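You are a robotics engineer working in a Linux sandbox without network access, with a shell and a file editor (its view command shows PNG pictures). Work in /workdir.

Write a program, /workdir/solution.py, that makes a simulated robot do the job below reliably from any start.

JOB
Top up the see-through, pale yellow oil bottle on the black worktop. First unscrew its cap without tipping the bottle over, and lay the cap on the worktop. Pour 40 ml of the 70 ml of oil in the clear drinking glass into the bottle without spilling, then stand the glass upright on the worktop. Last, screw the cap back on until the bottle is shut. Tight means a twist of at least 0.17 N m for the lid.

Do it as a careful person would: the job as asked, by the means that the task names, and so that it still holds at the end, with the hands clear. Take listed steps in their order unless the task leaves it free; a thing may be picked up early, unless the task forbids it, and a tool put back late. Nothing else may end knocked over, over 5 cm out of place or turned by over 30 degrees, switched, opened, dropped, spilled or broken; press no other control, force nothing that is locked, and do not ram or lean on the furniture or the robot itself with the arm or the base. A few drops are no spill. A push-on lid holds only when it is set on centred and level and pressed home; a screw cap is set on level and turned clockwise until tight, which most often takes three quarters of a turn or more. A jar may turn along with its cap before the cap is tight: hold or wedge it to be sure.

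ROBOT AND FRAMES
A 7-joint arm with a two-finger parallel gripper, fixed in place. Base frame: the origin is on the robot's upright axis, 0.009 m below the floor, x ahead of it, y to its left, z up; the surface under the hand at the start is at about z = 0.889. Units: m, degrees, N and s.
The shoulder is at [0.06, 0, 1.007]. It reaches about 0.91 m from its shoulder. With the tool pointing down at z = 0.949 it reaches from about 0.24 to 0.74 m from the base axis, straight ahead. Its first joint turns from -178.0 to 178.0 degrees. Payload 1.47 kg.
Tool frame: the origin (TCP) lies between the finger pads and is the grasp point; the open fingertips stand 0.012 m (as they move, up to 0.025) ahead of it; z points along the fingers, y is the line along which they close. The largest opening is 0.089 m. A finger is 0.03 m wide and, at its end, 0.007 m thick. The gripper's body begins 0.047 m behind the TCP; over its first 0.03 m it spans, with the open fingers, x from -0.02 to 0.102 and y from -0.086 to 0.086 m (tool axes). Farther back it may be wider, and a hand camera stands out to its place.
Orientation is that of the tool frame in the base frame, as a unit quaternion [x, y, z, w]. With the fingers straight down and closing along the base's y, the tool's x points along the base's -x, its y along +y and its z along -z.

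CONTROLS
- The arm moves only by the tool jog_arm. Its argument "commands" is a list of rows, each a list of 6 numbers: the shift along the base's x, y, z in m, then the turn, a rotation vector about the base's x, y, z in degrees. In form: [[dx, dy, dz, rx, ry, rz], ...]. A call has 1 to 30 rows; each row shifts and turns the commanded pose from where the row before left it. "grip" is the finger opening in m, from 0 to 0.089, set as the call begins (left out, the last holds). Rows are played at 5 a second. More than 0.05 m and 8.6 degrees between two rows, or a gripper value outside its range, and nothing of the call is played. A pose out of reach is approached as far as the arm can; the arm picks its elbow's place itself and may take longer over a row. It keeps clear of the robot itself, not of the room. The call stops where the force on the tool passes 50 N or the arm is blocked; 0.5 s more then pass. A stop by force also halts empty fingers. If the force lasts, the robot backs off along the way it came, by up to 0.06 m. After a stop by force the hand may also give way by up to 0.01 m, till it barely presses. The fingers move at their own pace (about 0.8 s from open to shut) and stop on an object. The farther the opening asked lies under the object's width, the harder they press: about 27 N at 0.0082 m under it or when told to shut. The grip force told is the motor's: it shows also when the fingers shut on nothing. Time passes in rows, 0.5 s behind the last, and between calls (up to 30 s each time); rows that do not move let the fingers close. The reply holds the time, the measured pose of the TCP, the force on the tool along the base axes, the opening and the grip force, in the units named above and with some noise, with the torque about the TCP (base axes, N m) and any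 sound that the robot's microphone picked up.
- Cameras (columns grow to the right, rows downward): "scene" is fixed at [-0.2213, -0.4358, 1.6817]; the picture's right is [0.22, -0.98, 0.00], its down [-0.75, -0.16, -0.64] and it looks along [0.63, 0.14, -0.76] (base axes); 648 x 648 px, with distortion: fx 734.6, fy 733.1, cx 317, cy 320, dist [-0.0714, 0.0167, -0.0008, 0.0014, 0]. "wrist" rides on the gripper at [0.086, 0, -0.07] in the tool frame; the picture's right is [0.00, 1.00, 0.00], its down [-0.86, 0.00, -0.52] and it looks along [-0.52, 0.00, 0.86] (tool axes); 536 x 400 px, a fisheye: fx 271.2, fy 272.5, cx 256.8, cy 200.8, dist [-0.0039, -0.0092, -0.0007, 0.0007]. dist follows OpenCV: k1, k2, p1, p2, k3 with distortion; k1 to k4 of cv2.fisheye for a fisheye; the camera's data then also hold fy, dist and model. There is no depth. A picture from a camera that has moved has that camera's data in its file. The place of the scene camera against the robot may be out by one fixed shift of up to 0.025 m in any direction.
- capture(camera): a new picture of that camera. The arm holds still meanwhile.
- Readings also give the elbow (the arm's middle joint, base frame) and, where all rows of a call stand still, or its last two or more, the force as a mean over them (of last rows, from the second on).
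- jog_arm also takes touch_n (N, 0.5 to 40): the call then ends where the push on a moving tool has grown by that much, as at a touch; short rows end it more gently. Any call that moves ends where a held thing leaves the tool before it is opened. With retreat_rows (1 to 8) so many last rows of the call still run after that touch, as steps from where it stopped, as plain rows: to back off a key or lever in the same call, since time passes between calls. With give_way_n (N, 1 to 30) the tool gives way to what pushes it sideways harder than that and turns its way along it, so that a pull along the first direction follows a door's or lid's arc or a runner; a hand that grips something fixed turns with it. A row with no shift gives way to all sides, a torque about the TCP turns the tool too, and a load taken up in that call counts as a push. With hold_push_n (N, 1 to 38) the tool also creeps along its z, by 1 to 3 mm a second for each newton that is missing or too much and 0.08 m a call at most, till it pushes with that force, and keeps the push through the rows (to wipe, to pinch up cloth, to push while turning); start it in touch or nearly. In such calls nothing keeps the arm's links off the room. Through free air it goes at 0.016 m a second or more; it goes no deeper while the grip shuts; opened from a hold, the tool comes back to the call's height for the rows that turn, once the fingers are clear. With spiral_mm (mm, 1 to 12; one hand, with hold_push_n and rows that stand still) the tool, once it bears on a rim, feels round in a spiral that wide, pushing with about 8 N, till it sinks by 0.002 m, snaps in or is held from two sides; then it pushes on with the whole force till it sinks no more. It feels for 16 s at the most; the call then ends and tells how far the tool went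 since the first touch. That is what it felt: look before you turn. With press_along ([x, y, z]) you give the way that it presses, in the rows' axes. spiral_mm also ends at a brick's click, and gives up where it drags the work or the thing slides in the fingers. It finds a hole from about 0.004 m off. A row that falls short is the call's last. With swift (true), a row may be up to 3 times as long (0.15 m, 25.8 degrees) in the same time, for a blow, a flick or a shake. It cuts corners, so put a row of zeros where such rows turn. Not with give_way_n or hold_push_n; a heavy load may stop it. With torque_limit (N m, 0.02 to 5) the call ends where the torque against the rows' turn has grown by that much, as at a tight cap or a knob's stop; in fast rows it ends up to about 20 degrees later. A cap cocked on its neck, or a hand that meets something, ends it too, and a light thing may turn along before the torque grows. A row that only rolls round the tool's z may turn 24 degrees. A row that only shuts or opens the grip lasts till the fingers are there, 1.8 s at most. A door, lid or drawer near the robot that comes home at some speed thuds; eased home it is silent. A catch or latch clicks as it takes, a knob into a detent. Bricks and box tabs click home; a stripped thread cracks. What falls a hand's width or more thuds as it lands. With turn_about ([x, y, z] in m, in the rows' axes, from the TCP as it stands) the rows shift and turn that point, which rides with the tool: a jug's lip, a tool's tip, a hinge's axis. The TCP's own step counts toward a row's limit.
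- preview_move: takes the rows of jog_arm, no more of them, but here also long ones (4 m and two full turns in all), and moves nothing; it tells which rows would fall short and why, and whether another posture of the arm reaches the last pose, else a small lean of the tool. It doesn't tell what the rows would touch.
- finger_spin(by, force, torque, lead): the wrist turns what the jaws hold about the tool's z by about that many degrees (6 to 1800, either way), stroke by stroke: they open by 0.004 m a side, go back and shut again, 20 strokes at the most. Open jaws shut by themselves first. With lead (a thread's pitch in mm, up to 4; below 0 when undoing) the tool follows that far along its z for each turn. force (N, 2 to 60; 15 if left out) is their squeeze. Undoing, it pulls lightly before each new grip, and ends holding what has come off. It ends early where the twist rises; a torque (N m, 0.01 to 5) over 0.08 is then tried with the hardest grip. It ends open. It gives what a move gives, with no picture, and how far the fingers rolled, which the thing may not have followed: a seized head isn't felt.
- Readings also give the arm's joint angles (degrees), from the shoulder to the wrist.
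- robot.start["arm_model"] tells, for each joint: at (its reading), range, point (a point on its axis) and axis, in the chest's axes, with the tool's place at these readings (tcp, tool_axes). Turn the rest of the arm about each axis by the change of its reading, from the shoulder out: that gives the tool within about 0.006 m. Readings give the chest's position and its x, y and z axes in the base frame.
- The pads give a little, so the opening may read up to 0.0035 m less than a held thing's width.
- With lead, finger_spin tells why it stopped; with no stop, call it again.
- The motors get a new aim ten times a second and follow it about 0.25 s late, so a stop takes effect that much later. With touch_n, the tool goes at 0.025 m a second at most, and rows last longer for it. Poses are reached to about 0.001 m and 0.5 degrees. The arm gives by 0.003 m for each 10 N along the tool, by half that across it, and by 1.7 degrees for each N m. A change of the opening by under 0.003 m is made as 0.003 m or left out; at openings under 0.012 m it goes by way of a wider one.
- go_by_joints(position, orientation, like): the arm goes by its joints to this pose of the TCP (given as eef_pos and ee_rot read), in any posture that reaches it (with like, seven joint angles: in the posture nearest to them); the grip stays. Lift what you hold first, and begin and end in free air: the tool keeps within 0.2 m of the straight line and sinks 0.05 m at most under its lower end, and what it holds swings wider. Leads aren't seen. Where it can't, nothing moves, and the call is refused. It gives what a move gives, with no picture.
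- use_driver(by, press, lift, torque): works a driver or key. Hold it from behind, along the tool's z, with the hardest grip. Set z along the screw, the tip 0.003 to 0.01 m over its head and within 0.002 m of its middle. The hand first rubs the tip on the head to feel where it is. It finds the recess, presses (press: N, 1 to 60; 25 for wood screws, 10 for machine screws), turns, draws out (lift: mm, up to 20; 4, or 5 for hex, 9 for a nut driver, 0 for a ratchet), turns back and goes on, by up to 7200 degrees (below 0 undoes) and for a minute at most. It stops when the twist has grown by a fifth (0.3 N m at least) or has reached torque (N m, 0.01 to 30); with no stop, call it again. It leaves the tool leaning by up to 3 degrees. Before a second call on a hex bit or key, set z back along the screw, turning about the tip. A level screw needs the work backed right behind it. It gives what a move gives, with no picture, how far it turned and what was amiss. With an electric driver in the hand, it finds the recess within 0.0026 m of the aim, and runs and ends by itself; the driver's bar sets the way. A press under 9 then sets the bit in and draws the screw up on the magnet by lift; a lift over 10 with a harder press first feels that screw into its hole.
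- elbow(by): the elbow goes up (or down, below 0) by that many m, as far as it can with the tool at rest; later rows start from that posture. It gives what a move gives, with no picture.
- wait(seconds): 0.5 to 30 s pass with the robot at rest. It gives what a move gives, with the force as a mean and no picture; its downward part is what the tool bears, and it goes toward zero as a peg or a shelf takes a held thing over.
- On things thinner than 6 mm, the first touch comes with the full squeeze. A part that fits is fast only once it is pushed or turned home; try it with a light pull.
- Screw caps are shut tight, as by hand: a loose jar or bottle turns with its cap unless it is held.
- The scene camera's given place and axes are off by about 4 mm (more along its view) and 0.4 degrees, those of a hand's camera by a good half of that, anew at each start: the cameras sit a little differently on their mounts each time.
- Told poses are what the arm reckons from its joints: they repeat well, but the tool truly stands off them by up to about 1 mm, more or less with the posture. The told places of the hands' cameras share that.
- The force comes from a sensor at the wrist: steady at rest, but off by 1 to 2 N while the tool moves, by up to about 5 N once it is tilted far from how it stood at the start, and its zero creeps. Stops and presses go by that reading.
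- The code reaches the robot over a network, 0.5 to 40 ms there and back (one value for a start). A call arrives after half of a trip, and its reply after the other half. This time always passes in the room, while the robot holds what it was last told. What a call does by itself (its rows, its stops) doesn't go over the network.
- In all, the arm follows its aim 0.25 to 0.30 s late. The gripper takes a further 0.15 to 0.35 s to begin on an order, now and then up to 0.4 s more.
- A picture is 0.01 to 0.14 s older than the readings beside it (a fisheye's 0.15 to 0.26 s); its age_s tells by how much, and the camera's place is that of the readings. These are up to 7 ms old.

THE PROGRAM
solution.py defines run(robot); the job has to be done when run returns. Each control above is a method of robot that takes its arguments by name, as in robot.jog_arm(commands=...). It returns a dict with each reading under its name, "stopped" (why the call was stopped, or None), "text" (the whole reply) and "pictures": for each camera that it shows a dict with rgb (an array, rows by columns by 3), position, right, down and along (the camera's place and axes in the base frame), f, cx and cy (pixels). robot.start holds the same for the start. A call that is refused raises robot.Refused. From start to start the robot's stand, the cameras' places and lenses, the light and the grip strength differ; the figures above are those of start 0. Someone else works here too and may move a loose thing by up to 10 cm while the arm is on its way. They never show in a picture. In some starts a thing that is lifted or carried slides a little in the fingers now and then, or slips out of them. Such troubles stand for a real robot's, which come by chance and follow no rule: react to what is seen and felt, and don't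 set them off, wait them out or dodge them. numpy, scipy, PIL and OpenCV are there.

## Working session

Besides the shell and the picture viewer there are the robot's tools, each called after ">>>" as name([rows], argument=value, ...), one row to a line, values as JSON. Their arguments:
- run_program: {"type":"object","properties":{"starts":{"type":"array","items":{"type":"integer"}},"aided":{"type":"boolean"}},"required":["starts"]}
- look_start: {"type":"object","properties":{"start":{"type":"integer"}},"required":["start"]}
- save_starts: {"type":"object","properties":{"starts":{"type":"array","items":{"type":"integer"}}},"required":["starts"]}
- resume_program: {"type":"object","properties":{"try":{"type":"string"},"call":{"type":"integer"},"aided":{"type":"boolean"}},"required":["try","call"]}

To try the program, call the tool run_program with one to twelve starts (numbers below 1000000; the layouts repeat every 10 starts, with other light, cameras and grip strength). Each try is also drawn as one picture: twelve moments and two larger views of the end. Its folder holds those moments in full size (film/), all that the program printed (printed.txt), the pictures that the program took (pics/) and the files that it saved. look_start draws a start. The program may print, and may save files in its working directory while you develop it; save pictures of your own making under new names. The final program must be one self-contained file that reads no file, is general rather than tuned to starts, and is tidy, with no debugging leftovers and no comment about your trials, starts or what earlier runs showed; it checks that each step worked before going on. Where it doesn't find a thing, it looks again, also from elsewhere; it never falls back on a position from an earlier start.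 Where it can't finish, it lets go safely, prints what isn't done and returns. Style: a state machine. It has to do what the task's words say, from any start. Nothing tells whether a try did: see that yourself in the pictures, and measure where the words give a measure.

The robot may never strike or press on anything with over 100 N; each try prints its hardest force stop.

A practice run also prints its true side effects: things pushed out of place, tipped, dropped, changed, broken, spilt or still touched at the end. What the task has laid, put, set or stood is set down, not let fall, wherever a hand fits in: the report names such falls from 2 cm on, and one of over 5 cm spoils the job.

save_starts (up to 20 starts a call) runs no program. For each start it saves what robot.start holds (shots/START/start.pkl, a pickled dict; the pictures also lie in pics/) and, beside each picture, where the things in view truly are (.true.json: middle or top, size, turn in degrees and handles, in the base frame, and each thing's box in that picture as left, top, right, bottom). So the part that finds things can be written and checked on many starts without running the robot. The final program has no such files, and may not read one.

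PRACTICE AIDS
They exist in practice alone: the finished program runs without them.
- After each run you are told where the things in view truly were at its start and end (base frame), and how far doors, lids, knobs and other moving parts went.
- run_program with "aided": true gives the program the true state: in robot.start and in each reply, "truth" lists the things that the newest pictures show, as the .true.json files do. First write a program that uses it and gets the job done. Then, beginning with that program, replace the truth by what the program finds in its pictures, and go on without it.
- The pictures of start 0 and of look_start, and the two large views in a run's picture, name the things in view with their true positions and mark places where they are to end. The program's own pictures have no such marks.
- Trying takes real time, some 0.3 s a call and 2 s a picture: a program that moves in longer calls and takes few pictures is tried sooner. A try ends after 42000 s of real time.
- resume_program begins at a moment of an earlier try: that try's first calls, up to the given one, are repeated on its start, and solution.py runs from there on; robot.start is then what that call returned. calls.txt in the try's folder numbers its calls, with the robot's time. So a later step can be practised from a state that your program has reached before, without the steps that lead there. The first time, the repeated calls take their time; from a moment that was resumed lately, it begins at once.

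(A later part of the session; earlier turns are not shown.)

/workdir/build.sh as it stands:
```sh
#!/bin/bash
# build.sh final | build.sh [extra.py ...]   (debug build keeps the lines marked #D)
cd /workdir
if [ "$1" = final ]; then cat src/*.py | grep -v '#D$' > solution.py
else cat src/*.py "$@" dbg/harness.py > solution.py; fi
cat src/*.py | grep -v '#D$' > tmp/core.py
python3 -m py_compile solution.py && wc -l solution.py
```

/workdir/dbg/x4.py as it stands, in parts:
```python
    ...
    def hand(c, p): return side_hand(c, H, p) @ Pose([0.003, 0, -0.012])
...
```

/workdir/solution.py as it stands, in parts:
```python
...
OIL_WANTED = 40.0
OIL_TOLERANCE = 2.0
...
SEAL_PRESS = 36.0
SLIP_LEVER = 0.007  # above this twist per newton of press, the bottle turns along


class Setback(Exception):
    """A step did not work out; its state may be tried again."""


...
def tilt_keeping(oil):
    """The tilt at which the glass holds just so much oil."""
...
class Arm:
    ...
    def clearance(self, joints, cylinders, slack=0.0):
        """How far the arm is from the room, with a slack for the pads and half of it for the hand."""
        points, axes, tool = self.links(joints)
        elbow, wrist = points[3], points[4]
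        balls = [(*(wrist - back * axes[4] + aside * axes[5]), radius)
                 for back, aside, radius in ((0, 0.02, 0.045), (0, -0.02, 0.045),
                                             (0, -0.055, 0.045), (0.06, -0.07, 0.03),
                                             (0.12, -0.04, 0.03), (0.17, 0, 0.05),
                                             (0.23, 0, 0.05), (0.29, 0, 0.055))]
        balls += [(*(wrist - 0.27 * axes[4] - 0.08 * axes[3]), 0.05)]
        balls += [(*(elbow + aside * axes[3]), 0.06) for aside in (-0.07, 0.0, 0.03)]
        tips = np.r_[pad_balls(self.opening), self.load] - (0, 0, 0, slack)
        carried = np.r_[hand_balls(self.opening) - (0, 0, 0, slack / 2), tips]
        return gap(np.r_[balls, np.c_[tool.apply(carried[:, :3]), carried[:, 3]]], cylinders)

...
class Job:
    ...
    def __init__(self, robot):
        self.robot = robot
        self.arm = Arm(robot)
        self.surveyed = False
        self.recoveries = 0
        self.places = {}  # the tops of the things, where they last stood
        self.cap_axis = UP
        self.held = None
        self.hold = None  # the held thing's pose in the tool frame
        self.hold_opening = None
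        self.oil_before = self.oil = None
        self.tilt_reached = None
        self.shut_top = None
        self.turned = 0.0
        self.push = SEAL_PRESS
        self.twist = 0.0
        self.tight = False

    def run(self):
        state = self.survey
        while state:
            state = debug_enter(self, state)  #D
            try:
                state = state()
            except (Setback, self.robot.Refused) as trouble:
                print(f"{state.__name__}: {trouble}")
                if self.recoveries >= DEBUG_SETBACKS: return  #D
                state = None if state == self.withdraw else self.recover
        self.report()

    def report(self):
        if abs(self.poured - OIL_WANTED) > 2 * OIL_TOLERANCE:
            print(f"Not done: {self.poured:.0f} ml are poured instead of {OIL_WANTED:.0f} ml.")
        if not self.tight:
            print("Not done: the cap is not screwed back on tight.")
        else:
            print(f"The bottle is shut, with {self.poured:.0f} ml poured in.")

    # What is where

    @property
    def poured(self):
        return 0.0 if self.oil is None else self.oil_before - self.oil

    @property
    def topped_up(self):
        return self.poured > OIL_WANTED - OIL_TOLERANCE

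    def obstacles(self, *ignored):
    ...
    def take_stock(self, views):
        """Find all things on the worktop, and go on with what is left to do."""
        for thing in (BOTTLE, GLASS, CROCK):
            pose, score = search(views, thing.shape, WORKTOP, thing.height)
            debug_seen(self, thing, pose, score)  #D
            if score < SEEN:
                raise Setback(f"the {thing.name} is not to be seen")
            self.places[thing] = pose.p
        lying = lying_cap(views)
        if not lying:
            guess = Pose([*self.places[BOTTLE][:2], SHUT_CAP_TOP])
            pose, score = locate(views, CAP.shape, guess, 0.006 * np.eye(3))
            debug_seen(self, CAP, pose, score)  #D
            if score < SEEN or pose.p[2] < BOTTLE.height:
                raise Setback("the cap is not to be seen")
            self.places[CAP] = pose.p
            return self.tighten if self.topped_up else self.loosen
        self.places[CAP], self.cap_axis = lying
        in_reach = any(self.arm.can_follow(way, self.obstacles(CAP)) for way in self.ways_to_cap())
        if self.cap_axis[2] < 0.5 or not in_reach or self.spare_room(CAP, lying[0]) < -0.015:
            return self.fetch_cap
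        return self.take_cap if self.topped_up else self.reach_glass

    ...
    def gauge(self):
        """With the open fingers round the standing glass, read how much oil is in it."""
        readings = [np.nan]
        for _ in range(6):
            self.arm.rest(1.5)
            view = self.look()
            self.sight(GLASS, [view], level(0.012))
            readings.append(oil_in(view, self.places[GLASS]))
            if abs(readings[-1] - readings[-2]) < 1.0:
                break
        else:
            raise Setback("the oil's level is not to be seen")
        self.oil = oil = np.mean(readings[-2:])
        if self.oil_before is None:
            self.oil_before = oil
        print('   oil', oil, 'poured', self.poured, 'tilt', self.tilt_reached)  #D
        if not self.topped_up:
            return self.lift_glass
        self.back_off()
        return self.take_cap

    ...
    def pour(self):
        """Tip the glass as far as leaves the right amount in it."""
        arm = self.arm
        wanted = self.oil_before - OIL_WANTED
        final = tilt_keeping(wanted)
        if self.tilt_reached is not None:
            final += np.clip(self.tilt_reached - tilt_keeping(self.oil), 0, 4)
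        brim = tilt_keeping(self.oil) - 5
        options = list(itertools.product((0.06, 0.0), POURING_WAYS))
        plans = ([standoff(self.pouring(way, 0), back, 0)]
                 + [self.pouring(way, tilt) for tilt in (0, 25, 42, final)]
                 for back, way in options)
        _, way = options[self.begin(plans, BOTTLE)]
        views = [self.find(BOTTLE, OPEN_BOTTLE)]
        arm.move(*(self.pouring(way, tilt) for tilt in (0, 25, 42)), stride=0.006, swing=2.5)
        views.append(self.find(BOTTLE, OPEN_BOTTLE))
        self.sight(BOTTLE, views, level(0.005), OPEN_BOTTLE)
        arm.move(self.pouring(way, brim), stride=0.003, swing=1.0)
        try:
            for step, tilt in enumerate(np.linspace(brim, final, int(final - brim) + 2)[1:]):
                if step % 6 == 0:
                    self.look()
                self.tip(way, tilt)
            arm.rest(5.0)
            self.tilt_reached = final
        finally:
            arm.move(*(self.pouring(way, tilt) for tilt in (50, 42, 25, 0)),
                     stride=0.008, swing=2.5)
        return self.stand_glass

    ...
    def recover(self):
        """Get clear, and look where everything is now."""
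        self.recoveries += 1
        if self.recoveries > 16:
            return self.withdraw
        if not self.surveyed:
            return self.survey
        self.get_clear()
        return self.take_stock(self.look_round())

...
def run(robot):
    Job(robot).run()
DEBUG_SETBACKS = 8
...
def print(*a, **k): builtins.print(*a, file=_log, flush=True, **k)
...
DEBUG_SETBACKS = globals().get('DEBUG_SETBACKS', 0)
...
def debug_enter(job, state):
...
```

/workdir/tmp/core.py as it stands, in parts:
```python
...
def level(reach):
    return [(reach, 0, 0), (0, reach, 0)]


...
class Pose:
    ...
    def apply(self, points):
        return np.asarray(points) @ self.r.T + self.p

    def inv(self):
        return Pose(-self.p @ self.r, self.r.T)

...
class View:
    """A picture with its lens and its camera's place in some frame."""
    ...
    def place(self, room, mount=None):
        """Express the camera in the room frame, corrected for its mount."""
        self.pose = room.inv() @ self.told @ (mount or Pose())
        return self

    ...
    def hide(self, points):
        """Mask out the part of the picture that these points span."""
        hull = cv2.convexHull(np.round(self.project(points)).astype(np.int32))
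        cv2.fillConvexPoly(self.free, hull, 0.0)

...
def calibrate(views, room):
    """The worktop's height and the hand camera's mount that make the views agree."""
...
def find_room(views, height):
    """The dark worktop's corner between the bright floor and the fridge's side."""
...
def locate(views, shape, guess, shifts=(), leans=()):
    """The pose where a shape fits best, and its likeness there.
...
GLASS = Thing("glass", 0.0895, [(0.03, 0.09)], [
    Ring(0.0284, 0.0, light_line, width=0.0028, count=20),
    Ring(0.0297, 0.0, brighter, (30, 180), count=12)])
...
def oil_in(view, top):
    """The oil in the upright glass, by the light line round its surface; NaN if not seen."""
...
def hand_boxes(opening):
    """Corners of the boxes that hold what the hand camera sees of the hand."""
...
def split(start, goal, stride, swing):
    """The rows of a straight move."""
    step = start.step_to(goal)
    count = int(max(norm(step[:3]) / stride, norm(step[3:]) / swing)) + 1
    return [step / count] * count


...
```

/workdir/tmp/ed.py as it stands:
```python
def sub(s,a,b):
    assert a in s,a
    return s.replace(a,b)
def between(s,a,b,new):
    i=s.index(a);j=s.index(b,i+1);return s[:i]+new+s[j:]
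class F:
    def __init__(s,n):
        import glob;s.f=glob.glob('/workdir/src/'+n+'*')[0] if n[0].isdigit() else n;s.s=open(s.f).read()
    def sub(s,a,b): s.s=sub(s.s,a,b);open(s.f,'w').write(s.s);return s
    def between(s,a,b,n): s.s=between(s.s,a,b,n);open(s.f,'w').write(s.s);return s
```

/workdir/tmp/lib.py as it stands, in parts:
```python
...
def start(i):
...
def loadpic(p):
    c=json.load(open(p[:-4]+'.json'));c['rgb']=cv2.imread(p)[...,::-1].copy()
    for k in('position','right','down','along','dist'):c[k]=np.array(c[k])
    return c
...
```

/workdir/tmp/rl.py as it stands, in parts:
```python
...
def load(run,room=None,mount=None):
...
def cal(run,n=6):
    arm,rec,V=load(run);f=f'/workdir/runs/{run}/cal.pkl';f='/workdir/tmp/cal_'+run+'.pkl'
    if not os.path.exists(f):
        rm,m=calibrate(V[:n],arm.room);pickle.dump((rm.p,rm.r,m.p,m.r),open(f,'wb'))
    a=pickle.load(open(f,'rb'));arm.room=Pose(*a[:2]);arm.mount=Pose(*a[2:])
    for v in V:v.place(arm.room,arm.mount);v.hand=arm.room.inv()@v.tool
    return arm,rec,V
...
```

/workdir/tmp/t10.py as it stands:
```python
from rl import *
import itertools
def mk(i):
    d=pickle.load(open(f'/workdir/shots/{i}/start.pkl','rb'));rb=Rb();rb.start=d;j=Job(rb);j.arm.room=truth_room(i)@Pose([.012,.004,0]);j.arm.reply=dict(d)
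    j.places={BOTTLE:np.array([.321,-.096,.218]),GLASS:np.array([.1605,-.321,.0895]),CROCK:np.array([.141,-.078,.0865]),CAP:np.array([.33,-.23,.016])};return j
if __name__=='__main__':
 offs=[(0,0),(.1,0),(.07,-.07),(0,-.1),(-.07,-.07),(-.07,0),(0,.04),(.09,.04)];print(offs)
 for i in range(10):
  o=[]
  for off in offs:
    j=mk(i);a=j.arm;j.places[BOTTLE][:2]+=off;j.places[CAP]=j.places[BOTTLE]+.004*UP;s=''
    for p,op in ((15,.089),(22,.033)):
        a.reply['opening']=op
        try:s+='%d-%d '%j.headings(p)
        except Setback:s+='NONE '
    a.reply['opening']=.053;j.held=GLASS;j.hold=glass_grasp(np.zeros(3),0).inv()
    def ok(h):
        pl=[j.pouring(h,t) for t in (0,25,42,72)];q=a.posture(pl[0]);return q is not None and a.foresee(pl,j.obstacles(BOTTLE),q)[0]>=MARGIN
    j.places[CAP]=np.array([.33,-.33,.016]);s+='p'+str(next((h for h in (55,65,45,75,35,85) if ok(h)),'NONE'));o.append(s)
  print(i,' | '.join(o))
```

```bash
cd /workdir && cp -r src src_v026 && python3 - <<'P'
import pickle,glob
d=pickle.load(open(sorted(glob.glob('shots/*/start.pkl'))[3],'rb'))
print(list(d)); print(d.get('text'))
P
cd tmp && python3 - <<'P'
from ed import *
F('00').sub('''SLIP_LEVER = 0.007  # above this twist per newton of press, the bottle turns along
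''','''SLIP_LEVER = 0.007  # above this twist per newton of press, the bottle turns along

MOST_POURS = 5
MOST_SETBACKS = 16
MOST_STEPS = 150
''')
F('40').sub('''"""How far the arm is from the room, with a slack for the pads and half of it for the hand."""''','''"""How far the arm is from the room; the pads get a slack, and the hand half of it."""''')
f=F('50')
f.sub('''        self.recoveries = 0
''','')
f.sub('''        self.tilt_reached = None
        self.shut_top''','''        self.tilts_reached = []  # one for each pour
        self.shut_top''')
f.between('''    def run(self):''','''    # What is where''','''    def run(self):
        state, steps, setbacks = self.survey, 0, 0
        while state:
            steps += 1
            if steps > MOST_STEPS or setbacks > MOST_SETBACKS:
                state = self.withdraw
            state = debug_enter(self, state)  #D
            try:
                state = state()
            except (Setback, self.robot.Refused) as trouble:
                print(f"{state.__name__}: {trouble}")
                if setbacks >= DEBUG_SETBACKS: return  #D
                setbacks += 1
                state = None if state == self.withdraw else self.recover
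        self.report()

    def report(self):
        if abs(self.poured - OIL_WANTED) > 2 * OIL_TOLERANCE:
            print(f"Not done: {self.poured:.0f} ml are poured instead of {OIL_WANTED:.0f} ml.")
        else:
            print(f"{self.poured:.0f} ml of the {self.oil_before:.0f} ml in the glass are poured.")
        if self.tight:
            print(f"The bottle is shut with a twist of {self.twist:.2f} N m.")
        elif self.shut_top is not None:
            print("Not done: the cap is not screwed back on tight.")
        if self.held:
            print(f"Not done: the {self.held.name} could not be set down.")

''')
f.sub('''    def topped_up(self):
        return self.poured > OIL_WANTED - OIL_TOLERANCE
''','''    def done_pouring(self):
        return self.poured > OIL_WANTED - OIL_TOLERANCE or len(self.tilts_reached) >= MOST_POURS
''')
f.sub('self.topped_up','self.done_pouring')
f.sub('''        self.oil = oil = np.mean(readings[-2:])
        if self.oil_before is None:
            self.oil_before = oil
        print('   oil', oil, 'poured', self.poured, 'tilt', self.tilt_reached)  #D''','''        self.oil = np.mean(readings[-2:])
        if self.oil_before is None:
            self.oil_before = self.oil
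        print('   oil', self.oil, 'poured', self.poured, 'tilt', self.tilts_reached)  #D''')
f.sub('''        wanted = self.oil_before - OIL_WANTED
        final = tilt_keeping(wanted)
        if self.tilt_reached is not None:
            final += np.clip(self.tilt_reached - tilt_keeping(self.oil), 0, 4)''','''        final = tilt_keeping(self.oil_before - OIL_WANTED)
        if self.tilts_reached:
            final += np.clip(self.tilts_reached[-1] - tilt_keeping(self.oil), 0, 4)''')
f.sub('''            self.tilt_reached = final
''','''            self.tilts_reached.append(final)
''')
f.sub('''        self.recoveries += 1
        if self.recoveries > 16:
            return self.withdraw
''','')
P
cd /workdir && ./build.sh final && awk 'length>100' solution.py; grep -n -i 'debug\|#D\|print(' solution.py; python3 -m pyflakes solution.py 2>&1 | head; grep -n 'recoveries\|tilt_reached\|topped_up' solution.py tmp/*.py dbg/*.py | grep -v '^tmp/core' | cut -c1-150
```

```text
['stopped', 'text', 'clock', 'eef_pos', 'ee_rot', 'ft_force', 'moment', 'opening', 'grip_force', 'joint angles', 'elbow', 'chest position', 'chest axes', 'pictures', 'arm_model']
clock: 0.0
eef_pos: [0.2696, -0.1726, 1.3375]
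ee_rot: [0.0, 1.0, 0.0, 0.001]
ft_force: [0.0, 0.0, 0.0]
moment: [0.0, 0.0, 0.0]
opening: 0.0888
grip_force: 0.1
joint angles: [-26.6, -13.6, -8.5, 63.3, -2.6, 130.0, 143.5]
elbow: [0.0399, 0.001, 1.3039]
chest position: [0.0001, 0.0, 1.007]
chest axes: [[1.0, 0.0, 0.0], [0.0, 1.0, 0.0], [0.0, 0.0, 1.0]]
1463 solution.py
921:                print(f"{state.__name__}: {trouble}")
928:            print(f"Not done: {self.poured:.0f} ml are poured instead of {OIL_WANTED:.0f} ml.")
930:            print(f"{self.poured:.0f} ml of the {self.oil_before:.0f} ml in the glass are poured.")
932:            print(f"The bottle is shut with a twist of {self.twist:.2f} N m.")
934:            print("Not done: the cap is not screwed back on tight.")
936:            print(f"Not done: the {self.held.name} could not be set down.")
1439:                print("The cap sits cocked on the neck; it comes off again.")
python3.13: No module named pyflakes
tmp/dry.py:34:    core.oil_in=lambda v,t:30. if j.tilt_reached else 70.
tmp/e_fetch.py:73:j.sub("        self.surveyed = False\n","        self.surveyed = False\n        self.recoveries = 0\n")
tmp/e_fetch.py:81:                if self.recoveries >= DEBUG_SETBACKS: return  #D
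tmp/e_fetch.py:86:        self.get_clear()''','''        self.recoveries += 1
tmp/e_fetch.py:87:        if self.recoveries > 16:
tmp/e_fetch.py:130:            return self.tighten if self.topped_up else self.loosen
tmp/e_fetch.py:136:        return self.take_cap if self.topped_up else self.reach_glass
tmp/t3.py:11:j=dict(surveyed=True,places=pl,oil_before=70.5,oil=70.5,tilt_reached=71.5,shut_top=.2215)
dbg/x5.py:7:    p, pitch = DROPS.pop(0); self.recoveries = 0
```

```bash
cd /workdir/tmp && sed -i 's/j.tilt_reached/j.tilts_reached/' dry.py && cat dry.py | head -60; timeout 500 python3 dry.py 1 4 2>&1 | tail -12
```

```text
# kinematic dry run: planning only
from t10 import *
import core
class FA(Arm):
    def setq(s,q):
        t=s.room@s.links(q)[2];s.reply.update({'joint angles':q,'eef_pos':t.p,'ee_rot':Rotation.from_matrix(t.r).as_quat()});s.commanded=t
    def move(s,*poses,**k):
        c,q=s.foresee(poses,[],slack=0.)
        if q is None: raise Setback('IK')
        if c<.003: s.notes.append(f'close{c*1000:.0f}')
        s.setq(q);s.commanded=s.room@poses[-1]
    def travel(s,goal,cyl):
        r=s.route(goal,cyl)
        if r:s.move(*r)
        return bool(r)
    def grip(s,o): s.reply['opening']=o or .033;return o or .033
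    def lower(s,d): s.move(s.aim.shifted(-min(d*.6,.015)*UP));return True
    def creep(s,g): s.move(g)
    def rest(s,t):pass
    def look(s):pass
    def feel(s,a):return np.zeros(3),0.
class FJ(Job):
    def sight(s,*a):return 1
    def find(s,*a):pass
    def look(s):pass
    def check_hold(s,v):return True
    def shut_on(s,t):s.arm.grip(.033 if t is CAP else .053)
    def stroke(s,a,push,tare):
        s.arm.move(*[swung(s.arm.aim,s.places[CAP],a*k/4) for k in (1,2,3,4)]);return .3*(a<0 and s.turned>230)
def dry(i,moves):
    j0=mk(i);j=FJ(j0.robot);j.arm=a=FA(j0.robot);a.reply=dict(a.reply);a.room=j0.arm.room;a.notes=[];j.places=j0.places
    for t,d in moves: j.places[t][:2]+=d
    j.places[CAP]=j.places[BOTTLE]+.004*UP;a.setq(a.posture(side_hand(*LOOKOUTS[-1])))
    core.oil_in=lambda v,t:30. if j.tilts_reached else 70.
    st=j.loosen
    while st:
        try:st=st()
        except Setback as e:return f'FAIL {st.__name__}: {e} {a.notes}'
    return 'ok '+' '.join(a.notes)
if __name__=='__main__':
  rng=np.random.default_rng(int(sys.argv[1]));n=0
  while n<int(sys.argv[2]):
    i=n%10;t=[BOTTLE,GLASS,GLASS,BOTTLE,CROCK][rng.integers(5)];d=rng.uniform(.05,.1)*ahead(rng.uniform(0,360))[:2];P=mk(i).places;p=P[t][:2]+d
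    if p[1]>-t.radius-.005 or p[0]<t.radius or any(norm(p-P[o][:2])<t.radius+o.radius+.01 for o in (BOTTLE,GLASS,CROCK) if o is not t):continue
    n+=1;r=dry(i,[(t,d)])
    if r!='ok ':print(i,t.name,d.round(3),r,flush=True)
```

>>> run_program(starts=[120,121,122,123,124,125,126,127,128,129,130,131])

```text
start 120: the program ran to its end; ended at 635 s after 452 calls; force stops 0; side effects: none; picture: runs/027_start120/film.png
truly, at the start (base frame, m): olive oil bottle middle [0.419, 0.543, 0.995], turned 39.0 degrees; table glass middle [0.435, 0.268, 0.931], turned 39.0 degrees; end worktop top [0.483, 0.309, 0.886], turned -51.0 degrees; lid middle [0.419, 0.543, 1.099], turned 39.0 degrees
truly, at the end (base frame, m): olive oil bottle middle [0.416, 0.544, 0.995], turned 40.0 degrees; table glass middle [0.43, 0.269, 0.931], turned 39.0 degrees; end worktop top [0.483, 0.309, 0.886], turned -51.0 degrees; lid middle [0.416, 0.544, 1.099], turned 116.0 degrees; wooden lid middle [0.266, 0.446, 0.975], turned 39.0 degrees; salt crock middle [0.266, 0.446, 0.923], turned 39.0 degrees; kitchen top drawer middle [0.434, 0.385, 0.775], slid to 0.0 (shut 0.0, open 0.405)
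truly, parts that move: kitchen top drawer slides from 0 (shut) to 405 (open) mm: 0 at the start, 0 to 0 on the way, 0 at the end; kitchen upper drawer slides from 0 (shut) to 405 (open) mm: 0 at the start, 0 to 0 on the way, 0 at the end; kitchen lower drawer slides from 0 (shut) to 405 (open) mm: 0 at the start, 0 to 0 on the way, 0 at the end
39 ml of the 71 ml in the glass are poured.
The bottle is shut with a twist of 0.26 N m.

start 121: the program ran to its end; ended at 631 s after 439 calls; force stops 0; side effects: none; picture: runs/027_start121/film.png
truly, at the start (base frame, m): olive oil bottle middle [0.627, 0.128, 0.991], turned -3.0 degrees; table glass middle [0.455, -0.088, 0.927], turned -3.0 degrees; end worktop top [0.518, -0.09, 0.882], turned -93.0 degrees; souvenir magnet middle [0.275, 0.348, 1.278], turned -93.0 degrees; calendar magnet middle [0.275, 0.355, 1.185], turned -93.0 degrees; lid middle [0.627, 0.128, 1.095], turned -3.0 degrees; wooden lid middle [0.448, 0.157, 0.971], turned -3.0 degrees; round magnet middle [0.278, 0.445, 1.245], turned -93.0 degrees; palm magnet middle [0.281, 0.455, 1.329], turned -93.0 degrees; round magnet middle [0.278, 0.454, 1.186], turned -93.0 degrees; salt crock middle [0.448, 0.157, 0.92], turned -3.0 degrees
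truly, at the end (base frame, m): olive oil bottle middle [0.626, 0.131, 0.991], turned -3.0 degrees; table glass middle [0.454, -0.088, 0.927], turned -1.0 degrees; end worktop top [0.518, -0.09, 0.882], turned -93.0 degrees; lid middle [0.626, 0.131, 1.095], turned 81.0 degrees; wooden lid middle [0.448, 0.157, 0.971], turned -3.0 degrees; salt crock middle [0.448, 0.157, 0.92], turned -3.0 degrees; kitchen top drawer middle [0.532, 0.0, 0.771], slid to 0.0 (shut 0.0, open 0.405)
truly, parts that move: kitchen top drawer slides from 0 (shut) to 405 (open) mm: 0 at the start, 0 to 0 on the way, 0 at the end; kitchen upper drawer slides from 0 (shut) to 405 (open) mm: 0 at the start, 0 to 0 on the way, 0 at the end; kitchen lower drawer slides from 0 (shut) to 405 (open) mm: 0 at the start, 0 to 0 on the way, 0 at the end
42 ml of the 70 ml in the glass are poured.
The bottle is shut with a twist of 0.31 N m.

start 122: the program ran to its end; ended at 655 s after 449 calls; force stops 0; side effects: none; picture: runs/027_start122/film.png
truly, at the start (base frame, m): olive oil bottle middle [0.287, 0.586, 0.994], turned 46.0 degrees; table glass middle [0.339, 0.315, 0.93], turned 46.0 degrees; end worktop top [0.381, 0.362, 0.885], turned -44.0 degrees; souvenir magnet middle [-0.109, 0.462, 1.282], turned -44.0 degrees; calendar magnet middle [-0.114, 0.467, 1.188], turned -44.0 degrees; round magnet middle [-0.181, 0.528, 1.248], turned -44.0 degrees; palm magnet middle [-0.187, 0.536, 1.332], turned -44.0 degrees; round magnet middle [-0.187, 0.534, 1.189], turned -44.0 degrees; round magnet middle [-0.225, 0.57, 1.239], turned -44.0 degrees; wooden lid middle [0.148, 0.469, 0.974], turned 46.0 degrees; lid middle [0.287, 0.586, 1.099], turned 46.0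 degrees; salt crock middle [0.148, 0.469, 0.923], turned 46.0 degrees; flower magnet middle [-0.276, 0.621, 1.324], turned -44.0 degrees
truly, at the end (base frame, m): olive oil bottle middle [0.281, 0.6, 0.994], turned 47.0 degrees; table glass middle [0.336, 0.315, 0.93], turned 48.0 degrees; end worktop top [0.381, 0.362, 0.885], turned -44.0 degrees; lid middle [0.281, 0.6, 1.099], turned 114.0 degrees; wooden lid middle [0.148, 0.469, 0.974], turned 46.0 degrees; salt crock middle [0.148, 0.469, 0.923], turned 46.0 degrees; kitchen top drawer middle [0.322, 0.43, 0.774], slid to 0.0 (shut 0.0, open 0.405)
truly, parts that move: kitchen top drawer slides from 0 (shut) to 405 (open) mm: 0 at the start, 0 to 0 on the way, 0 at the end; kitchen upper drawer slides from 0 (shut) to 405 (open) mm: 0 at the start, 0 to 0 on the way, 0 at the end; kitchen lower drawer slides from 0 (shut) to 405 (open) mm: 0 at the start, 0 to 0 on the way, 0 at the end
40 ml of the 71 ml in the glass are poured.
The bottle is shut with a twist of 0.33 N m.

start 123: the program ran to its end; ended at 683 s after 479 calls; force stops 0; side effects: none; picture: runs/027_start123/film.png
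truly, at the start (base frame, m): olive oil bottle middle [0.641, -0.301, 0.997], turned -42.0 degrees; table glass middle [0.372, -0.363, 0.933], turned -42.0 degrees; end worktop top [0.42, -0.403, 0.888], turned -132.0 degrees; souvenir magnet middle [0.504, 0.09, 1.285], turned -132.0 degrees; calendar magnet middle [0.509, 0.096, 1.191], turned -132.0 degrees; wooden lid middle [0.519, -0.166, 0.977], turned -42.0 degrees; lid middle [0.641, -0.301, 1.102], turned -42.0 degrees
truly, at the end (base frame, m): olive oil bottle middle [0.646, -0.3, 0.997], turned -62.0 degrees; table glass middle [0.373, -0.36, 0.933], turned -40.0 degrees; end worktop top [0.42, -0.403, 0.888], turned -132.0 degrees; lid middle [0.646, -0.3, 1.102], turned 20.0 degrees; wooden lid middle [0.519, -0.166, 0.977], turned -42.0 degrees; salt crock middle [0.519, -0.166, 0.926], turned -42.0 degrees; kitchen top drawer middle [0.486, -0.342, 0.777], slid to 0.0 (shut 0.0, open 0.405)
truly, parts that move: kitchen top drawer slides from 0 (shut) to 405 (open) mm: 0 at the start, 0 to 0 on the way, 0 at the end; kitchen upper drawer slides from 0 (shut) to 405 (open) mm: 0 at the start, 0 to 0 on the way, 0 at the end; kitchen lower drawer slides from 0 (shut) to 405 (open) mm: 0 at the start, 0 to 0 on the way, 0 at the end
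39 ml of the 71 ml in the glass are poured.
The bottle is shut with a twist of 0.19 N m.

start 124: the program ran to its end; ended at 643 s after 456 calls; force stops 0; side effects: none; picture: runs/027_start124/film.png
truly, at the start (base frame, m): olive oil bottle middle [0.393, 0.501, 0.985], turned 39.0 degrees; table glass middle [0.408, 0.225, 0.921], turned 39.0 degrees; end worktop top [0.456, 0.266, 0.876], turned -51.0 degrees
truly, at the end (base frame, m): olive oil bottle middle [0.398, 0.503, 0.985], turned 36.0 degrees; table glass middle [0.407, 0.228, 0.921], turned 42.0 degrees; end worktop top [0.456, 0.266, 0.876], turned -51.0 degrees; lid middle [0.398, 0.503, 1.09], turned 151.0 degrees; wooden lid middle [0.24, 0.404, 0.966], turned 39.0 degrees; salt crock middle [0.24, 0.404, 0.914], turned 39.0 degrees; kitchen top drawer middle [0.407, 0.342, 0.765], slid to 0.0 (shut 0.0, open 0.405)
truly, parts that move: kitchen top drawer slides from 0 (shut) to 405 (open) mm: 0 at the start, 0 to 0 on the way, 0 at the end; kitchen upper drawer slides from 0 (shut) to 405 (open) mm: 0 at the start, 0 to 0 on the way, 0 at the end; kitchen lower drawer slides from 0 (shut) to 405 (open) mm: 0 at the start, 0 to 0 on the way, 0 at the end
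40 ml of the 70 ml in the glass are poured.
The bottle is shut with a twist of 0.28 N m.

start 125: the program ran to its end; ended at 660 s after 463 calls; force stops 0; side effects: none; picture: runs/027_start125/film.png
truly, at the start (base frame, m): olive oil bottle middle [0.249, 0.594, 0.987], turned 51.0 degrees; table glass middle [0.324, 0.328, 0.923], turned 51.0 degrees; end worktop top [0.362, 0.378, 0.878], turned -39.0 degrees
truly, at the end (base frame, m): olive oil bottle middle [0.245, 0.597, 0.987], turned 54.0 degrees; table glass middle [0.321, 0.327, 0.923], turned 52.0 degrees; end worktop top [0.362, 0.378, 0.878], turned -39.0 degrees; lid middle [0.245, 0.597, 1.092], turned 144.0 degrees; wooden lid middle [0.12, 0.466, 0.967], turned 51.0 degrees; salt crock middle [0.12, 0.466, 0.916], turned 51.0 degrees; kitchen top drawer middle [0.297, 0.442, 0.767], slid to 0.0 (shut 0.0, open 0.405)
truly, parts that move: kitchen top drawer slides from 0 (shut) to 405 (open) mm: 0 at the start, 0 to 0 on the way, 0 at the end; kitchen upper drawer slides from 0 (shut) to 405 (open) mm: 0 at the start, 0 to 0 on the way, 0 at the end; kitchen lower drawer slides from 0 (shut) to 405 (open) mm: 0 at the start, 0 to 0 on the way, 0 at the end
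39 ml of the 72 ml in the glass are poured.
The bottle is shut with a twist of 0.31 N m.

start 126: the program ran to its end; ended at 712 s after 505 calls; force stops 0; side effects: none; picture: runs/027_start126/film.png
truly, at the start (base frame, m): olive oil bottle middle [0.659, 0.231, 0.983], turned 3.0 degrees; table glass middle [0.512, -0.003, 0.919], turned 3.0 degrees; end worktop top [0.575, 0.003, 0.874], turned -87.0 degrees
truly, at the end (base frame, m): olive oil bottle middle [0.663, 0.236, 0.983], turned -7.0 degrees; table glass middle [0.514, -0.001, 0.919], turned 4.0 degrees; end worktop top [0.575, 0.003, 0.874], turned -87.0 degrees; lid middle [0.663, 0.236, 1.087], turned 81.0 degrees; wooden lid middle [0.478, 0.241, 0.963], turned 3.0 degrees; salt crock middle [0.478, 0.241, 0.911], turned 3.0 degrees
Not done: 44 ml are poured instead of 40 ml.
The bottle is shut with a twist of 0.34 N m.

start 127: the program ran to its end; ended at 677 s after 466 calls; force stops 0; side effects: none; picture: runs/027_start127/film.png
truly, at the start (base frame, m): olive oil bottle middle [0.345, 0.545, 0.983], turned 44.0 degrees; table glass middle [0.387, 0.272, 0.919], turned 44.0 degrees; end worktop top [0.431, 0.317, 0.874], turned -46.0 degrees; souvenir magnet middle [-0.055, 0.438, 1.27], turned -46.0 degrees; village magnet middle [-0.072, 0.456, 1.431], turned -46.0 degrees; lid middle [0.345, 0.545, 1.087], turned 44.0 degrees; wooden lid middle [0.202, 0.434, 0.963], turned 44.0 degrees; round magnet middle [-0.124, 0.506, 1.237], turned -46.0 degrees; palm magnet middle [-0.13, 0.515, 1.321], turned -46.0 degrees; round magnet middle [-0.13, 0.513, 1.178], turned -46.0 degrees; salt crock middle [0.202, 0.434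, 0.912], turned 44.0 degrees; round magnet middle [-0.167, 0.551, 1.228], turned -46.0 degrees; flower magnet middle [-0.146, 0.532, 1.473], turned -46.0 degrees
truly, at the end (base frame, m): olive oil bottle middle [0.347, 0.548, 0.983], turned 43.0 degrees; table glass middle [0.386, 0.267, 0.919], turned 45.0 degrees; end worktop top [0.431, 0.317, 0.874], turned -46.0 degrees; lid middle [0.347, 0.548, 1.087], turned 109.0 degrees; wooden lid middle [0.202, 0.434, 0.963], turned 44.0 degrees; salt crock middle [0.202, 0.434, 0.912], turned 44.0 degrees; kitchen top drawer middle [0.374, 0.388, 0.763], slid to 0.0 (shut 0.0, open 0.405)
truly, parts that move: kitchen top drawer slides from 0 (shut) to 405 (open) mm: 0 at the start, 0 to 0 on the way, 0 at the end; kitchen upper drawer slides from 0 (shut) to 405 (open) mm: 0 at the start, 0 to 0 on the way, 0 at the end; kitchen lower drawer slides from 0 (shut) to 405 (open) mm: 0 at the start, 0 to 0 on the way, 0 at the end
41 ml of the 70 ml in the glass are poured.
The bottle is shut with a twist of 0.27 N m.

start 128: the program ran to its end; ended at 850 s after 554 calls; force stops 0; side effects: none; picture: runs/027_start128/film.png
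truly, at the start (base frame, m): olive oil bottle middle [0.564, 0.206, 0.981], turned 5.0 degrees; table glass middle [0.425, -0.032, 0.917], turned 5.0 degrees; end worktop top [0.488, -0.024, 0.872], turned -85.0 degrees; lid middle [0.564, 0.206, 1.086], turned 5.0 degrees; wooden lid middle [0.383, 0.21, 0.961], turned 5.0 degrees; souvenir magnet middle [0.185, 0.374, 1.269], turned -85.0 degrees; salt crock middle [0.383, 0.21, 0.91], turned 5.0 degrees; village magnet middle [0.183, 0.399, 1.43], turned -85.0 degrees; round magnet middle [0.175, 0.471, 1.235], turned -85.0 degrees
truly, at the end (base frame, m): olive oil bottle middle [0.565, 0.21, 0.981], turned 3.0 degrees; table glass middle [0.421, -0.018, 0.917], turned 7.0 degrees; end worktop top [0.488, -0.024, 0.872], turned -85.0 degrees; lid middle [0.565, 0.21, 1.086], turned 103.0 degrees; wooden lid middle [0.383, 0.21, 0.961], turned 5.0 degrees; salt crock middle [0.383, 0.21, 0.91], turned 5.0 degrees; kitchen top drawer middle [0.488, 0.066, 0.761], slid to 0.0 (shut 0.0, open 0.405)
truly, parts that move: kitchen top drawer slides from 0 (shut) to 405 (open) mm: 0 at the start, 0 to 0 on the way, 0 at the end; kitchen upper drawer slides from 0 (shut) to 405 (open) mm: 0 at the start, 0 to 0 on the way, 0 at the end; kitchen lower drawer slides from 0 (shut) to 405 (open) mm: 0 at the start, 0 to 0 on the way, 0 at the end
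lay_cap: stopped in row 7: the held thing left the tool; the commanded pose is now the measured one
lift_glass: the glass has slid too far in the fingers to pour from
39 ml of the 70 ml in the glass are poured.
The bottle is shut with a twist of 0.25 N m.

start 129: the program ran to its end; ended at 886 s after 583 calls; force stops 0; side effects: none; picture: runs/027_start129/film.png
truly, at the start (base frame, m): olive oil bottle middle [0.328, 0.542, 0.998], turned 46.0 degrees; table glass middle [0.38, 0.271, 0.934], turned 46.0 degrees; end worktop top [0.422, 0.318, 0.889], turned -44.0 degrees; lid middle [0.328, 0.542, 1.103], turned 46.0 degrees; wooden lid middle [0.189, 0.426, 0.978], turned 46.0 degrees; souvenir magnet middle [-0.068, 0.419, 1.286], turned -44.0 degrees; calendar magnet middle [-0.073, 0.424, 1.192], turned -44.0 degrees
truly, at the end (base frame, m): olive oil bottle middle [0.325, 0.542, 0.998], turned 34.0 degrees; table glass middle [0.38, 0.263, 0.934], turned 48.0 degrees; end worktop top [0.422, 0.318, 0.889], turned -44.0 degrees; lid middle [0.325, 0.542, 1.103], turned 109.0 degrees; wooden lid middle [0.189, 0.426, 0.978], turned 46.0 degrees; salt crock middle [0.189, 0.426, 0.927], turned 46.0 degrees; kitchen top drawer middle [0.363, 0.387, 0.778], slid to 0.0 (shut 0.0, open 0.405)
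truly, parts that move: kitchen top drawer slides from 0 (shut) to 405 (open) mm: 0 at the start, 0 to 0 on the way, 0 at the end; kitchen upper drawer slides from 0 (shut) to 405 (open) mm: 0 at the start, 0 to 0 on the way, 0 at the end; kitchen lower drawer slides from 0 (shut) to 405 (open) mm: 0 at the start, 0 to 0 on the way, 0 at the end
gauge: the glass is not where it was
gauge: the glass is not where it was
43 ml of the 72 ml in the glass are poured.
The bottle is shut with a twist of 0.31 N m.

start 130: the program ran to its end; ended at 648 s after 452 calls; force stops 0; side effects: none; picture: runs/027_start130/film.png
truly, at the start (base frame, m): olive oil bottle middle [0.419, 0.543, 0.985], turned 39.0 degrees; table glass middle [0.435, 0.268, 0.921], turned 39.0 degrees; end worktop top [0.483, 0.309, 0.876], turned -51.0 degrees; lid middle [0.419, 0.543, 1.09], turned 39.0 degrees
truly, at the end (base frame, m): olive oil bottle middle [0.419, 0.546, 0.985], turned 42.0 degrees; table glass middle [0.429, 0.265, 0.921], turned 40.0 degrees; end worktop top [0.483, 0.309, 0.876], turned -51.0 degrees; lid middle [0.419, 0.546, 1.09], turned 121.0 degrees; wooden lid middle [0.266, 0.446, 0.966], turned 39.0 degrees; salt crock middle [0.266, 0.446, 0.914], turned 39.0 degrees; kitchen top drawer middle [0.434, 0.385, 0.765], slid to 0.0 (shut 0.0, open 0.405)
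truly, parts that move: kitchen top drawer slides from 0 (shut) to 405 (open) mm: 0 at the start, 0 to 0 on the way, 0 at the end; kitchen upper drawer slides from 0 (shut) to 405 (open) mm: 0 at the start, 0 to 0 on the way, 0 at the end; kitchen lower drawer slides from 0 (shut) to 405 (open) mm: 0 at the start, 0 to 0 on the way, 0 at the end
39 ml of the 71 ml in the glass are poured.
The bottle is shut with a twist of 0.33 N m.

start 131: the program ran to its end; ended at 655 s after 453 calls; force stops 0; side effects: none; picture: runs/027_start131/film.png
truly, at the start (base frame, m): olive oil bottle middle [0.627, 0.128, 0.993], turned -3.0 degrees; table glass middle [0.455, -0.088, 0.929], turned -3.0 degrees; end worktop top [0.518, -0.09, 0.884], turned -93.0 degrees; souvenir magnet middle [0.275, 0.348, 1.28], turned -93.0 degrees; lid middle [0.627, 0.128, 1.097], turned -3.0 degrees
truly, at the end (base frame, m): olive oil bottle middle [0.63, 0.13, 0.993], turned 0.0 degrees; table glass middle [0.45, -0.088, 0.929], turned -1.0 degrees; end worktop top [0.518, -0.09, 0.884], turned -93.0 degrees; lid middle [0.63, 0.13, 1.097], turned 75.0 degrees; wooden lid middle [0.448, 0.157, 0.973], turned -3.0 degrees; salt crock middle [0.448, 0.157, 0.921], turned -3.0 degrees; kitchen top drawer middle [0.532, 0.0, 0.773], slid to 0.0 (shut 0.0, open 0.405)
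truly, parts that move: kitchen top drawer slides from 0 (shut) to 405 (open) mm: 0 at the start, 0 to 0 on the way, 0 at the end; kitchen upper drawer slides from 0 (shut) to 405 (open) mm: 0 at the start, 0 to 0 on the way, 0 at the end; kitchen lower drawer slides from 0 (shut) to 405 (open) mm: 0 at the start, 0 to 0 on the way, 0 at the end
41 ml of the 70 ml in the glass are poured.
The bottle is shut with a twist of 0.28 N m.
```

```bash
cd /workdir; for s in 126 129; do ls runs/027_start$s/pics | grep png | tr '\n' ' ' | cut -c1-300; echo; grep -c capture runs/027_start$s/calls.txt; done; sed -n 215,360p runs/027_start126/calls.txt | awk '{printf "%s:%s:%s ",$1,$2,substr($4,1,1)}'; echo; cat runs/027_start126/pics/020_wrist.json; cat tmp/lib.py | head -40
```

```text
000_scene.png 000_wrist.png 002_wrist.png 003_scene.png 006_wrist.png 010_wrist.png 013_wrist.png 017_wrist.png 020_wrist.png 024_wrist.png 028_wrist.png 031_wrist.png 035_wrist.png 077_wrist.png 081_wrist.png 111_wrist.png 114_wrist.png 141_wrist.png 144_wrist.png 172_wrist.png 175_wrist.png 203_wr

62
000_scene.png 000_wrist.png 002_wrist.png 003_scene.png 006_wrist.png 010_wrist.png 013_wrist.png 017_wrist.png 020_wrist.png 024_wrist.png 028_wrist.png 031_wrist.png 035_wrist.png 071_wrist.png 075_wrist.png 102_wrist.png 105_wrist.png 131_wrist.png 134_wrist.png 159_wrist.png 162_wrist.png 186_wr

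84
215:294.5:w 216:296.6:j 217:297.6:w 218:298.6:w 219:299.8:w 220:299.8:c 221:300.6:j 222:301.5:e 223:304.0:j 224:305.7:j 225:307.5:j 226:309.6:j 227:310.7:w 228:310.7:c 229:312.1:j 230:314.6:j 231:315.9:j 232:317.9:j 233:319.0:w 234:319.0:c 235:320.5:j 236:322.0:j 237:325.2:j 238:326.3:w 239:326.3:c 240:329.4:j 241:331.4:w 242:332.5:w 243:332.5:c 244:334.7:w 245:335.8:w 246:335.8:c 247:338.1:w 248:339.2:w 249:339.2:c 250:341.4:w 251:342.5:w 252:342.5:c 253:343.5:j 254:345.5:j 255:346.6:w 256:347.7:w 257:347.8:c 258:349.5:j 259:350.6:w 260:350.6:c 261:356.5:j 262:357.7:e 263:358.8:w 264:358.8:c 265:367.8:j 266:368.9:w 267:368.9:c 268:375.5:j 269:376.6:w 270:376.6:c 271:380.2:j 272:381.6:j 273:382.9:j 274:384.2:j 275:385.5:j 276:386.9:j 277:388.0:w 278:388.0:c 279:391.4:j 280:392.8:j 281:394.1:j 282:395.4:j 283:397.0:j 284:398.3:j 285:399.4:w 286:399.4:c 287:402.9:j 288:404.3:j 289:405.6:j 290:406.9:j 291:408.3:j 292:409.6:j 293:410.7:w 294:410.7:c 295:414.4:j 296:419.9:w 297:426.5:j 298:427.2:j 299:431.9:j 300:433.0:w 301:433.1:c 302:436.6:j 303:439.5:j 304:440.9:j 305:442.9:w 306:444.0:w 307:444.0:c 308:446.2:w 309:447.3:w 310:447.3:c 311:449.5:j 312:450.8:j 313:452.2:j 314:455.7:j 315:456.8:j 316:457.9:w 317:457.9:c 318:460.2:j 319:461.3:w 320:461.4:c 321:462.5:j 322:463.8:j 323:464.9:w 324:466.0:w 325:466.1:c 326:467.8:j 327:468.9:w 328:468.9:c 329:472.3:j 330:473.4:w 331:473.4:c 332:475.9:j 333:477.0:w 334:477.0:c 335:479.4:j 336:480.5:w 337:480.6:c 338:481.7:j 339:483.9:j 340:488.0:j 341:490.1:j 342:491.4:j 343:492.5:w 344:492.5:c 345:494.3:j 346:495.4:w 347:495.4:c 348:496.2:j 349:497.2:w 350:498.2:w 351:500.1:j 352:501.2:w 353:503.1:j 354:504.6:j 355:505.9:j 356:507.3:j 357:508.6:j 358:511.7:j 359:513.0:j 360:514.4:j 
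{"position": [0.5165, 0.0701, 1.2708], "right": [0.5424, -0.8402, 0.0009], "down": [-0.7949, -0.5135, -0.323], "along": [0.2718, 0.1745, -0.9464], "f": 271.2, "cx": 256.8, "cy": 200.8, "fy": 272.5, "dist": [-0.0039, -0.0092, -0.0007, 0.0007], "model": "fisheye", "age_s": 0.203}import json,pickle,numpy as np,cv2
def project(cam,P):
    P=np.asarray(P,float)-np.asarray(cam['position'])
    x=P@np.asarray(cam['right']);y=P@np.asarray(cam['down']);z=P@np.asarray(cam['along'])
    k=cam['dist']
    if cam['model']=='fisheye':
        r=np.hypot(x,y)+1e-12;t=np.arctan2(r,z);t2=t*t
        s=t*(1+t2*(k[0]+t2*(k[1]+t2*(k[2]+t2*k[3]))))/r
        a,b=x*s,y*s
    else:
        x=x/z;y=y/z;r2=x*x+y*y;s=1+r2*(k[0]+r2*(k[1]+r2*k[4]))
        a=x*s+2*k[2]*x*y+k[3]*(r2+2*x*x);b=y*s+k[2]*(r2+2*y*y)+2*k[3]*x*y
    return np.stack([cam['f']*a+cam['cx'],cam['fy']*b+cam['cy']],-1)
def ray(cam,px):
    px=np.asarray(px,float);a=(px[...,0]-cam['cx'])/cam['f'];b=(px[...,1]-cam['cy'])/cam['fy'];k=cam['dist']
    if cam['model']=='fisheye':
        d=np.hypot(a,b)+1e-12;t=d.copy()
        for _ in range(10):
            t2=t*t;t=d/(1+t2*(k[0]+t2*(k[1]+t2*(k[2]+t2*k[3]))))
        x,y,z=np.sin(t)*a/d,np.sin(t)*b/d,np.cos(t)
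    else:
        x,y=a.copy(),b.copy()
        for _ in range(10):
            r2=x*x+y*y;s=1+r2*(k[0]+r2*(k[1]+r2*k[4]))
            x,y=(a-2*k[2]*x*y-k[3]*(r2+2*x*x))/s,(b-k[2]*(r2+2*y*y)-2*k[3]*x*y)/s
        z=np.ones_like(x)
    v=x[...,None]*np.asarray(cam['right'])+y[...,None]*np.asarray(cam['down'])+z[...,None]*np.asarray(cam['along'])
    return v/np.linalg.norm(v,axis=-1,keepdims=True)
def start(i):
    d=pickle.load(open(f'/workdir/shots/{i}/start.pkl','rb'));T={}
    for c in ['scene','wrist']:
        for t in json.load(open(f'/workdir/shots/{i}/pics/000_{c}.true.json'))['things']: T[t['name']]=t
    b=T['olive oil bottle'];o=np.array(b['centre']);o[2]=b['foot_top_z'][0]
    g=np.array(T['table glass']['centre'])-o
    a=np.arctan2(g[1],g[0])-np.arctan2(-.225,-.16)
    R=np.array([[np.cos(a),np.sin(a),0],[-np.sin(a),np.cos(a),0],[0,0,1]])
    return d,T,o,R
def toroom(cam,o,R):
    c=dict(cam);c['position']=R@(np.array(cam['position'])-o)
    for k in('right','down','along'):c[k]=R@np.array(cam[k])
```

View /workdir/runs/027_start126/film.png

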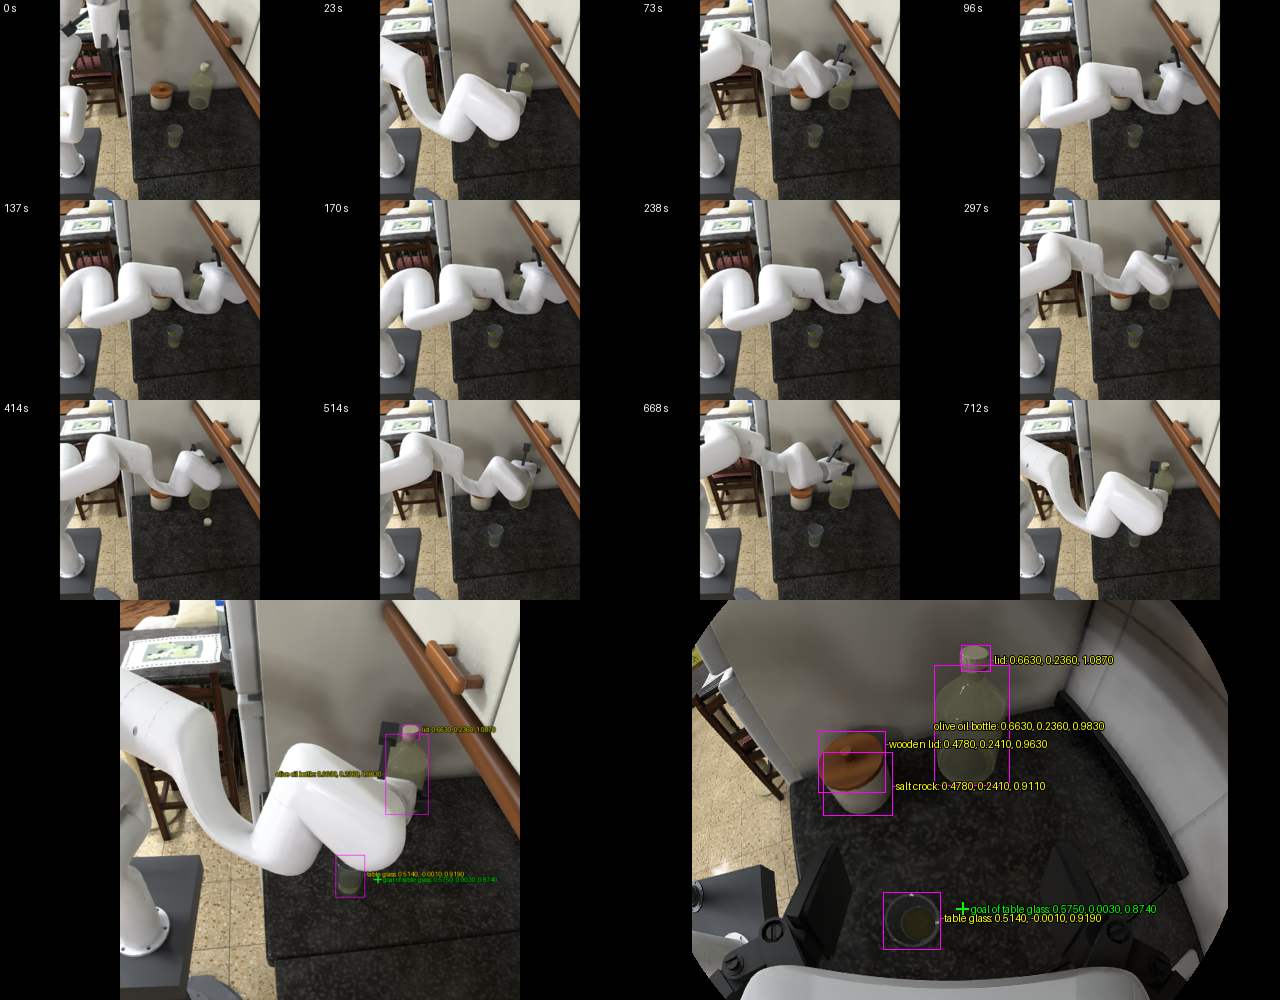

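```bash
cd /workdir/tmp && cat > fl.py <<'P'
# offline loader for tries of the clean build (no rec.pkl)
from rl import *
def fload(run):
    d='/workdir/runs/'+run;i=int(run.split('start')[1]);st=pickle.load(open(f'/workdir/shots/{i%10}/start.pkl','rb'))
    tool0=Pose(st['eef_pos'],Rotation.from_quat(st['ee_rot']).as_matrix());cam=tool0.inv()@View(st['pictures']['wrist']).told
    V={int(f.split('/')[-1].split('_')[0]):View(lib.loadpic(f)) for f in sorted(glob.glob(d+'/pics/*_wrist.png'))};N=sorted(V)
    f=f'/workdir/tmp/cal_{run}.pkl'
    if os.path.exists(d+'/cal.pkl'):f=d+'/cal.pkl'
    if not os.path.exists(f):
        S=[View(lib.loadpic(f'{d}/pics/{n:03d}_wrist.png')) for n in N[2:8]]
        for v in S:
            for c in hand_boxes(.089):v.hide((v.told@cam.inv()).apply(c))
        room=find_room(S,.88);c=calibrate(S,room);room=find_room(S,c[0].p[2]);pickle.dump((room.p,room.r,c[1].p,c[1].r),open(f,'wb'))
    a=pickle.load(open(f,'rb'));room,mount=Pose(*a[:2]),Pose(*a[2:])
    T={int(l.split()[0]):(float(l.split()[1]),l.split()[3]) for l in open(d+'/calls.txt') if l[0].isdigit()}
    for n,v in V.items():
        v.place(room,mount);v.hand=room.inv()@v.told@cam.inv();v.n=n
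        v.gauge=n>9 and T[n-2][1]=='wait' and T[n-2][0]-T[n-3][0]>1.8 and abs(v.hand.p[2]-.042)<.03
    return V,room,mount
def mask(v,o):
    for c in hand_boxes(o):v.hide(v.hand.apply(c))
    return v
P
cat > g1.py <<'P'
from fl import *
for run in sys.argv[1:]:
    V,room,mount=fload(run);print(run,'mount',mount.p*1000,'z',room.p[2])
    for n,v in V.items():
        if v.gauge:
            mask(v,.089);p,s=locate([v],GLASS.shape,Pose([*v.hand.p[:2],.0895]),level(.012))
            print('  ',n,'hand',v.hand.p*1000,round(v.hand.heading),'pitch',round(np.degrees(np.arcsin(-v.hand.r[2,2])),1),'glass',(p.p-v.hand.p)[:2]*1000,round(s,2),'oil',round(oil_in(v,p.p),1))
P
python3 g1.py 027_start126 027_start129 027_start121 027_start125
```

```text
Traceback (most recent call last):
  File "/workdir/tmp/g1.py", line 3, in <module>
    V,room,mount=fload(run);print(run,'mount',mount.p*1000,'z',room.p[2])
                 ~~~~~^^^^^
  File "/workdir/tmp/fl.py", line 18, in fload
    v.gauge=n>9 and T[n-2][1]=='wait' and T[n-2][0]-T[n-3][0]>1.8 and abs(v.hand.p[2]-.042)<.03
                    ~^^^^^
KeyError: 522
```

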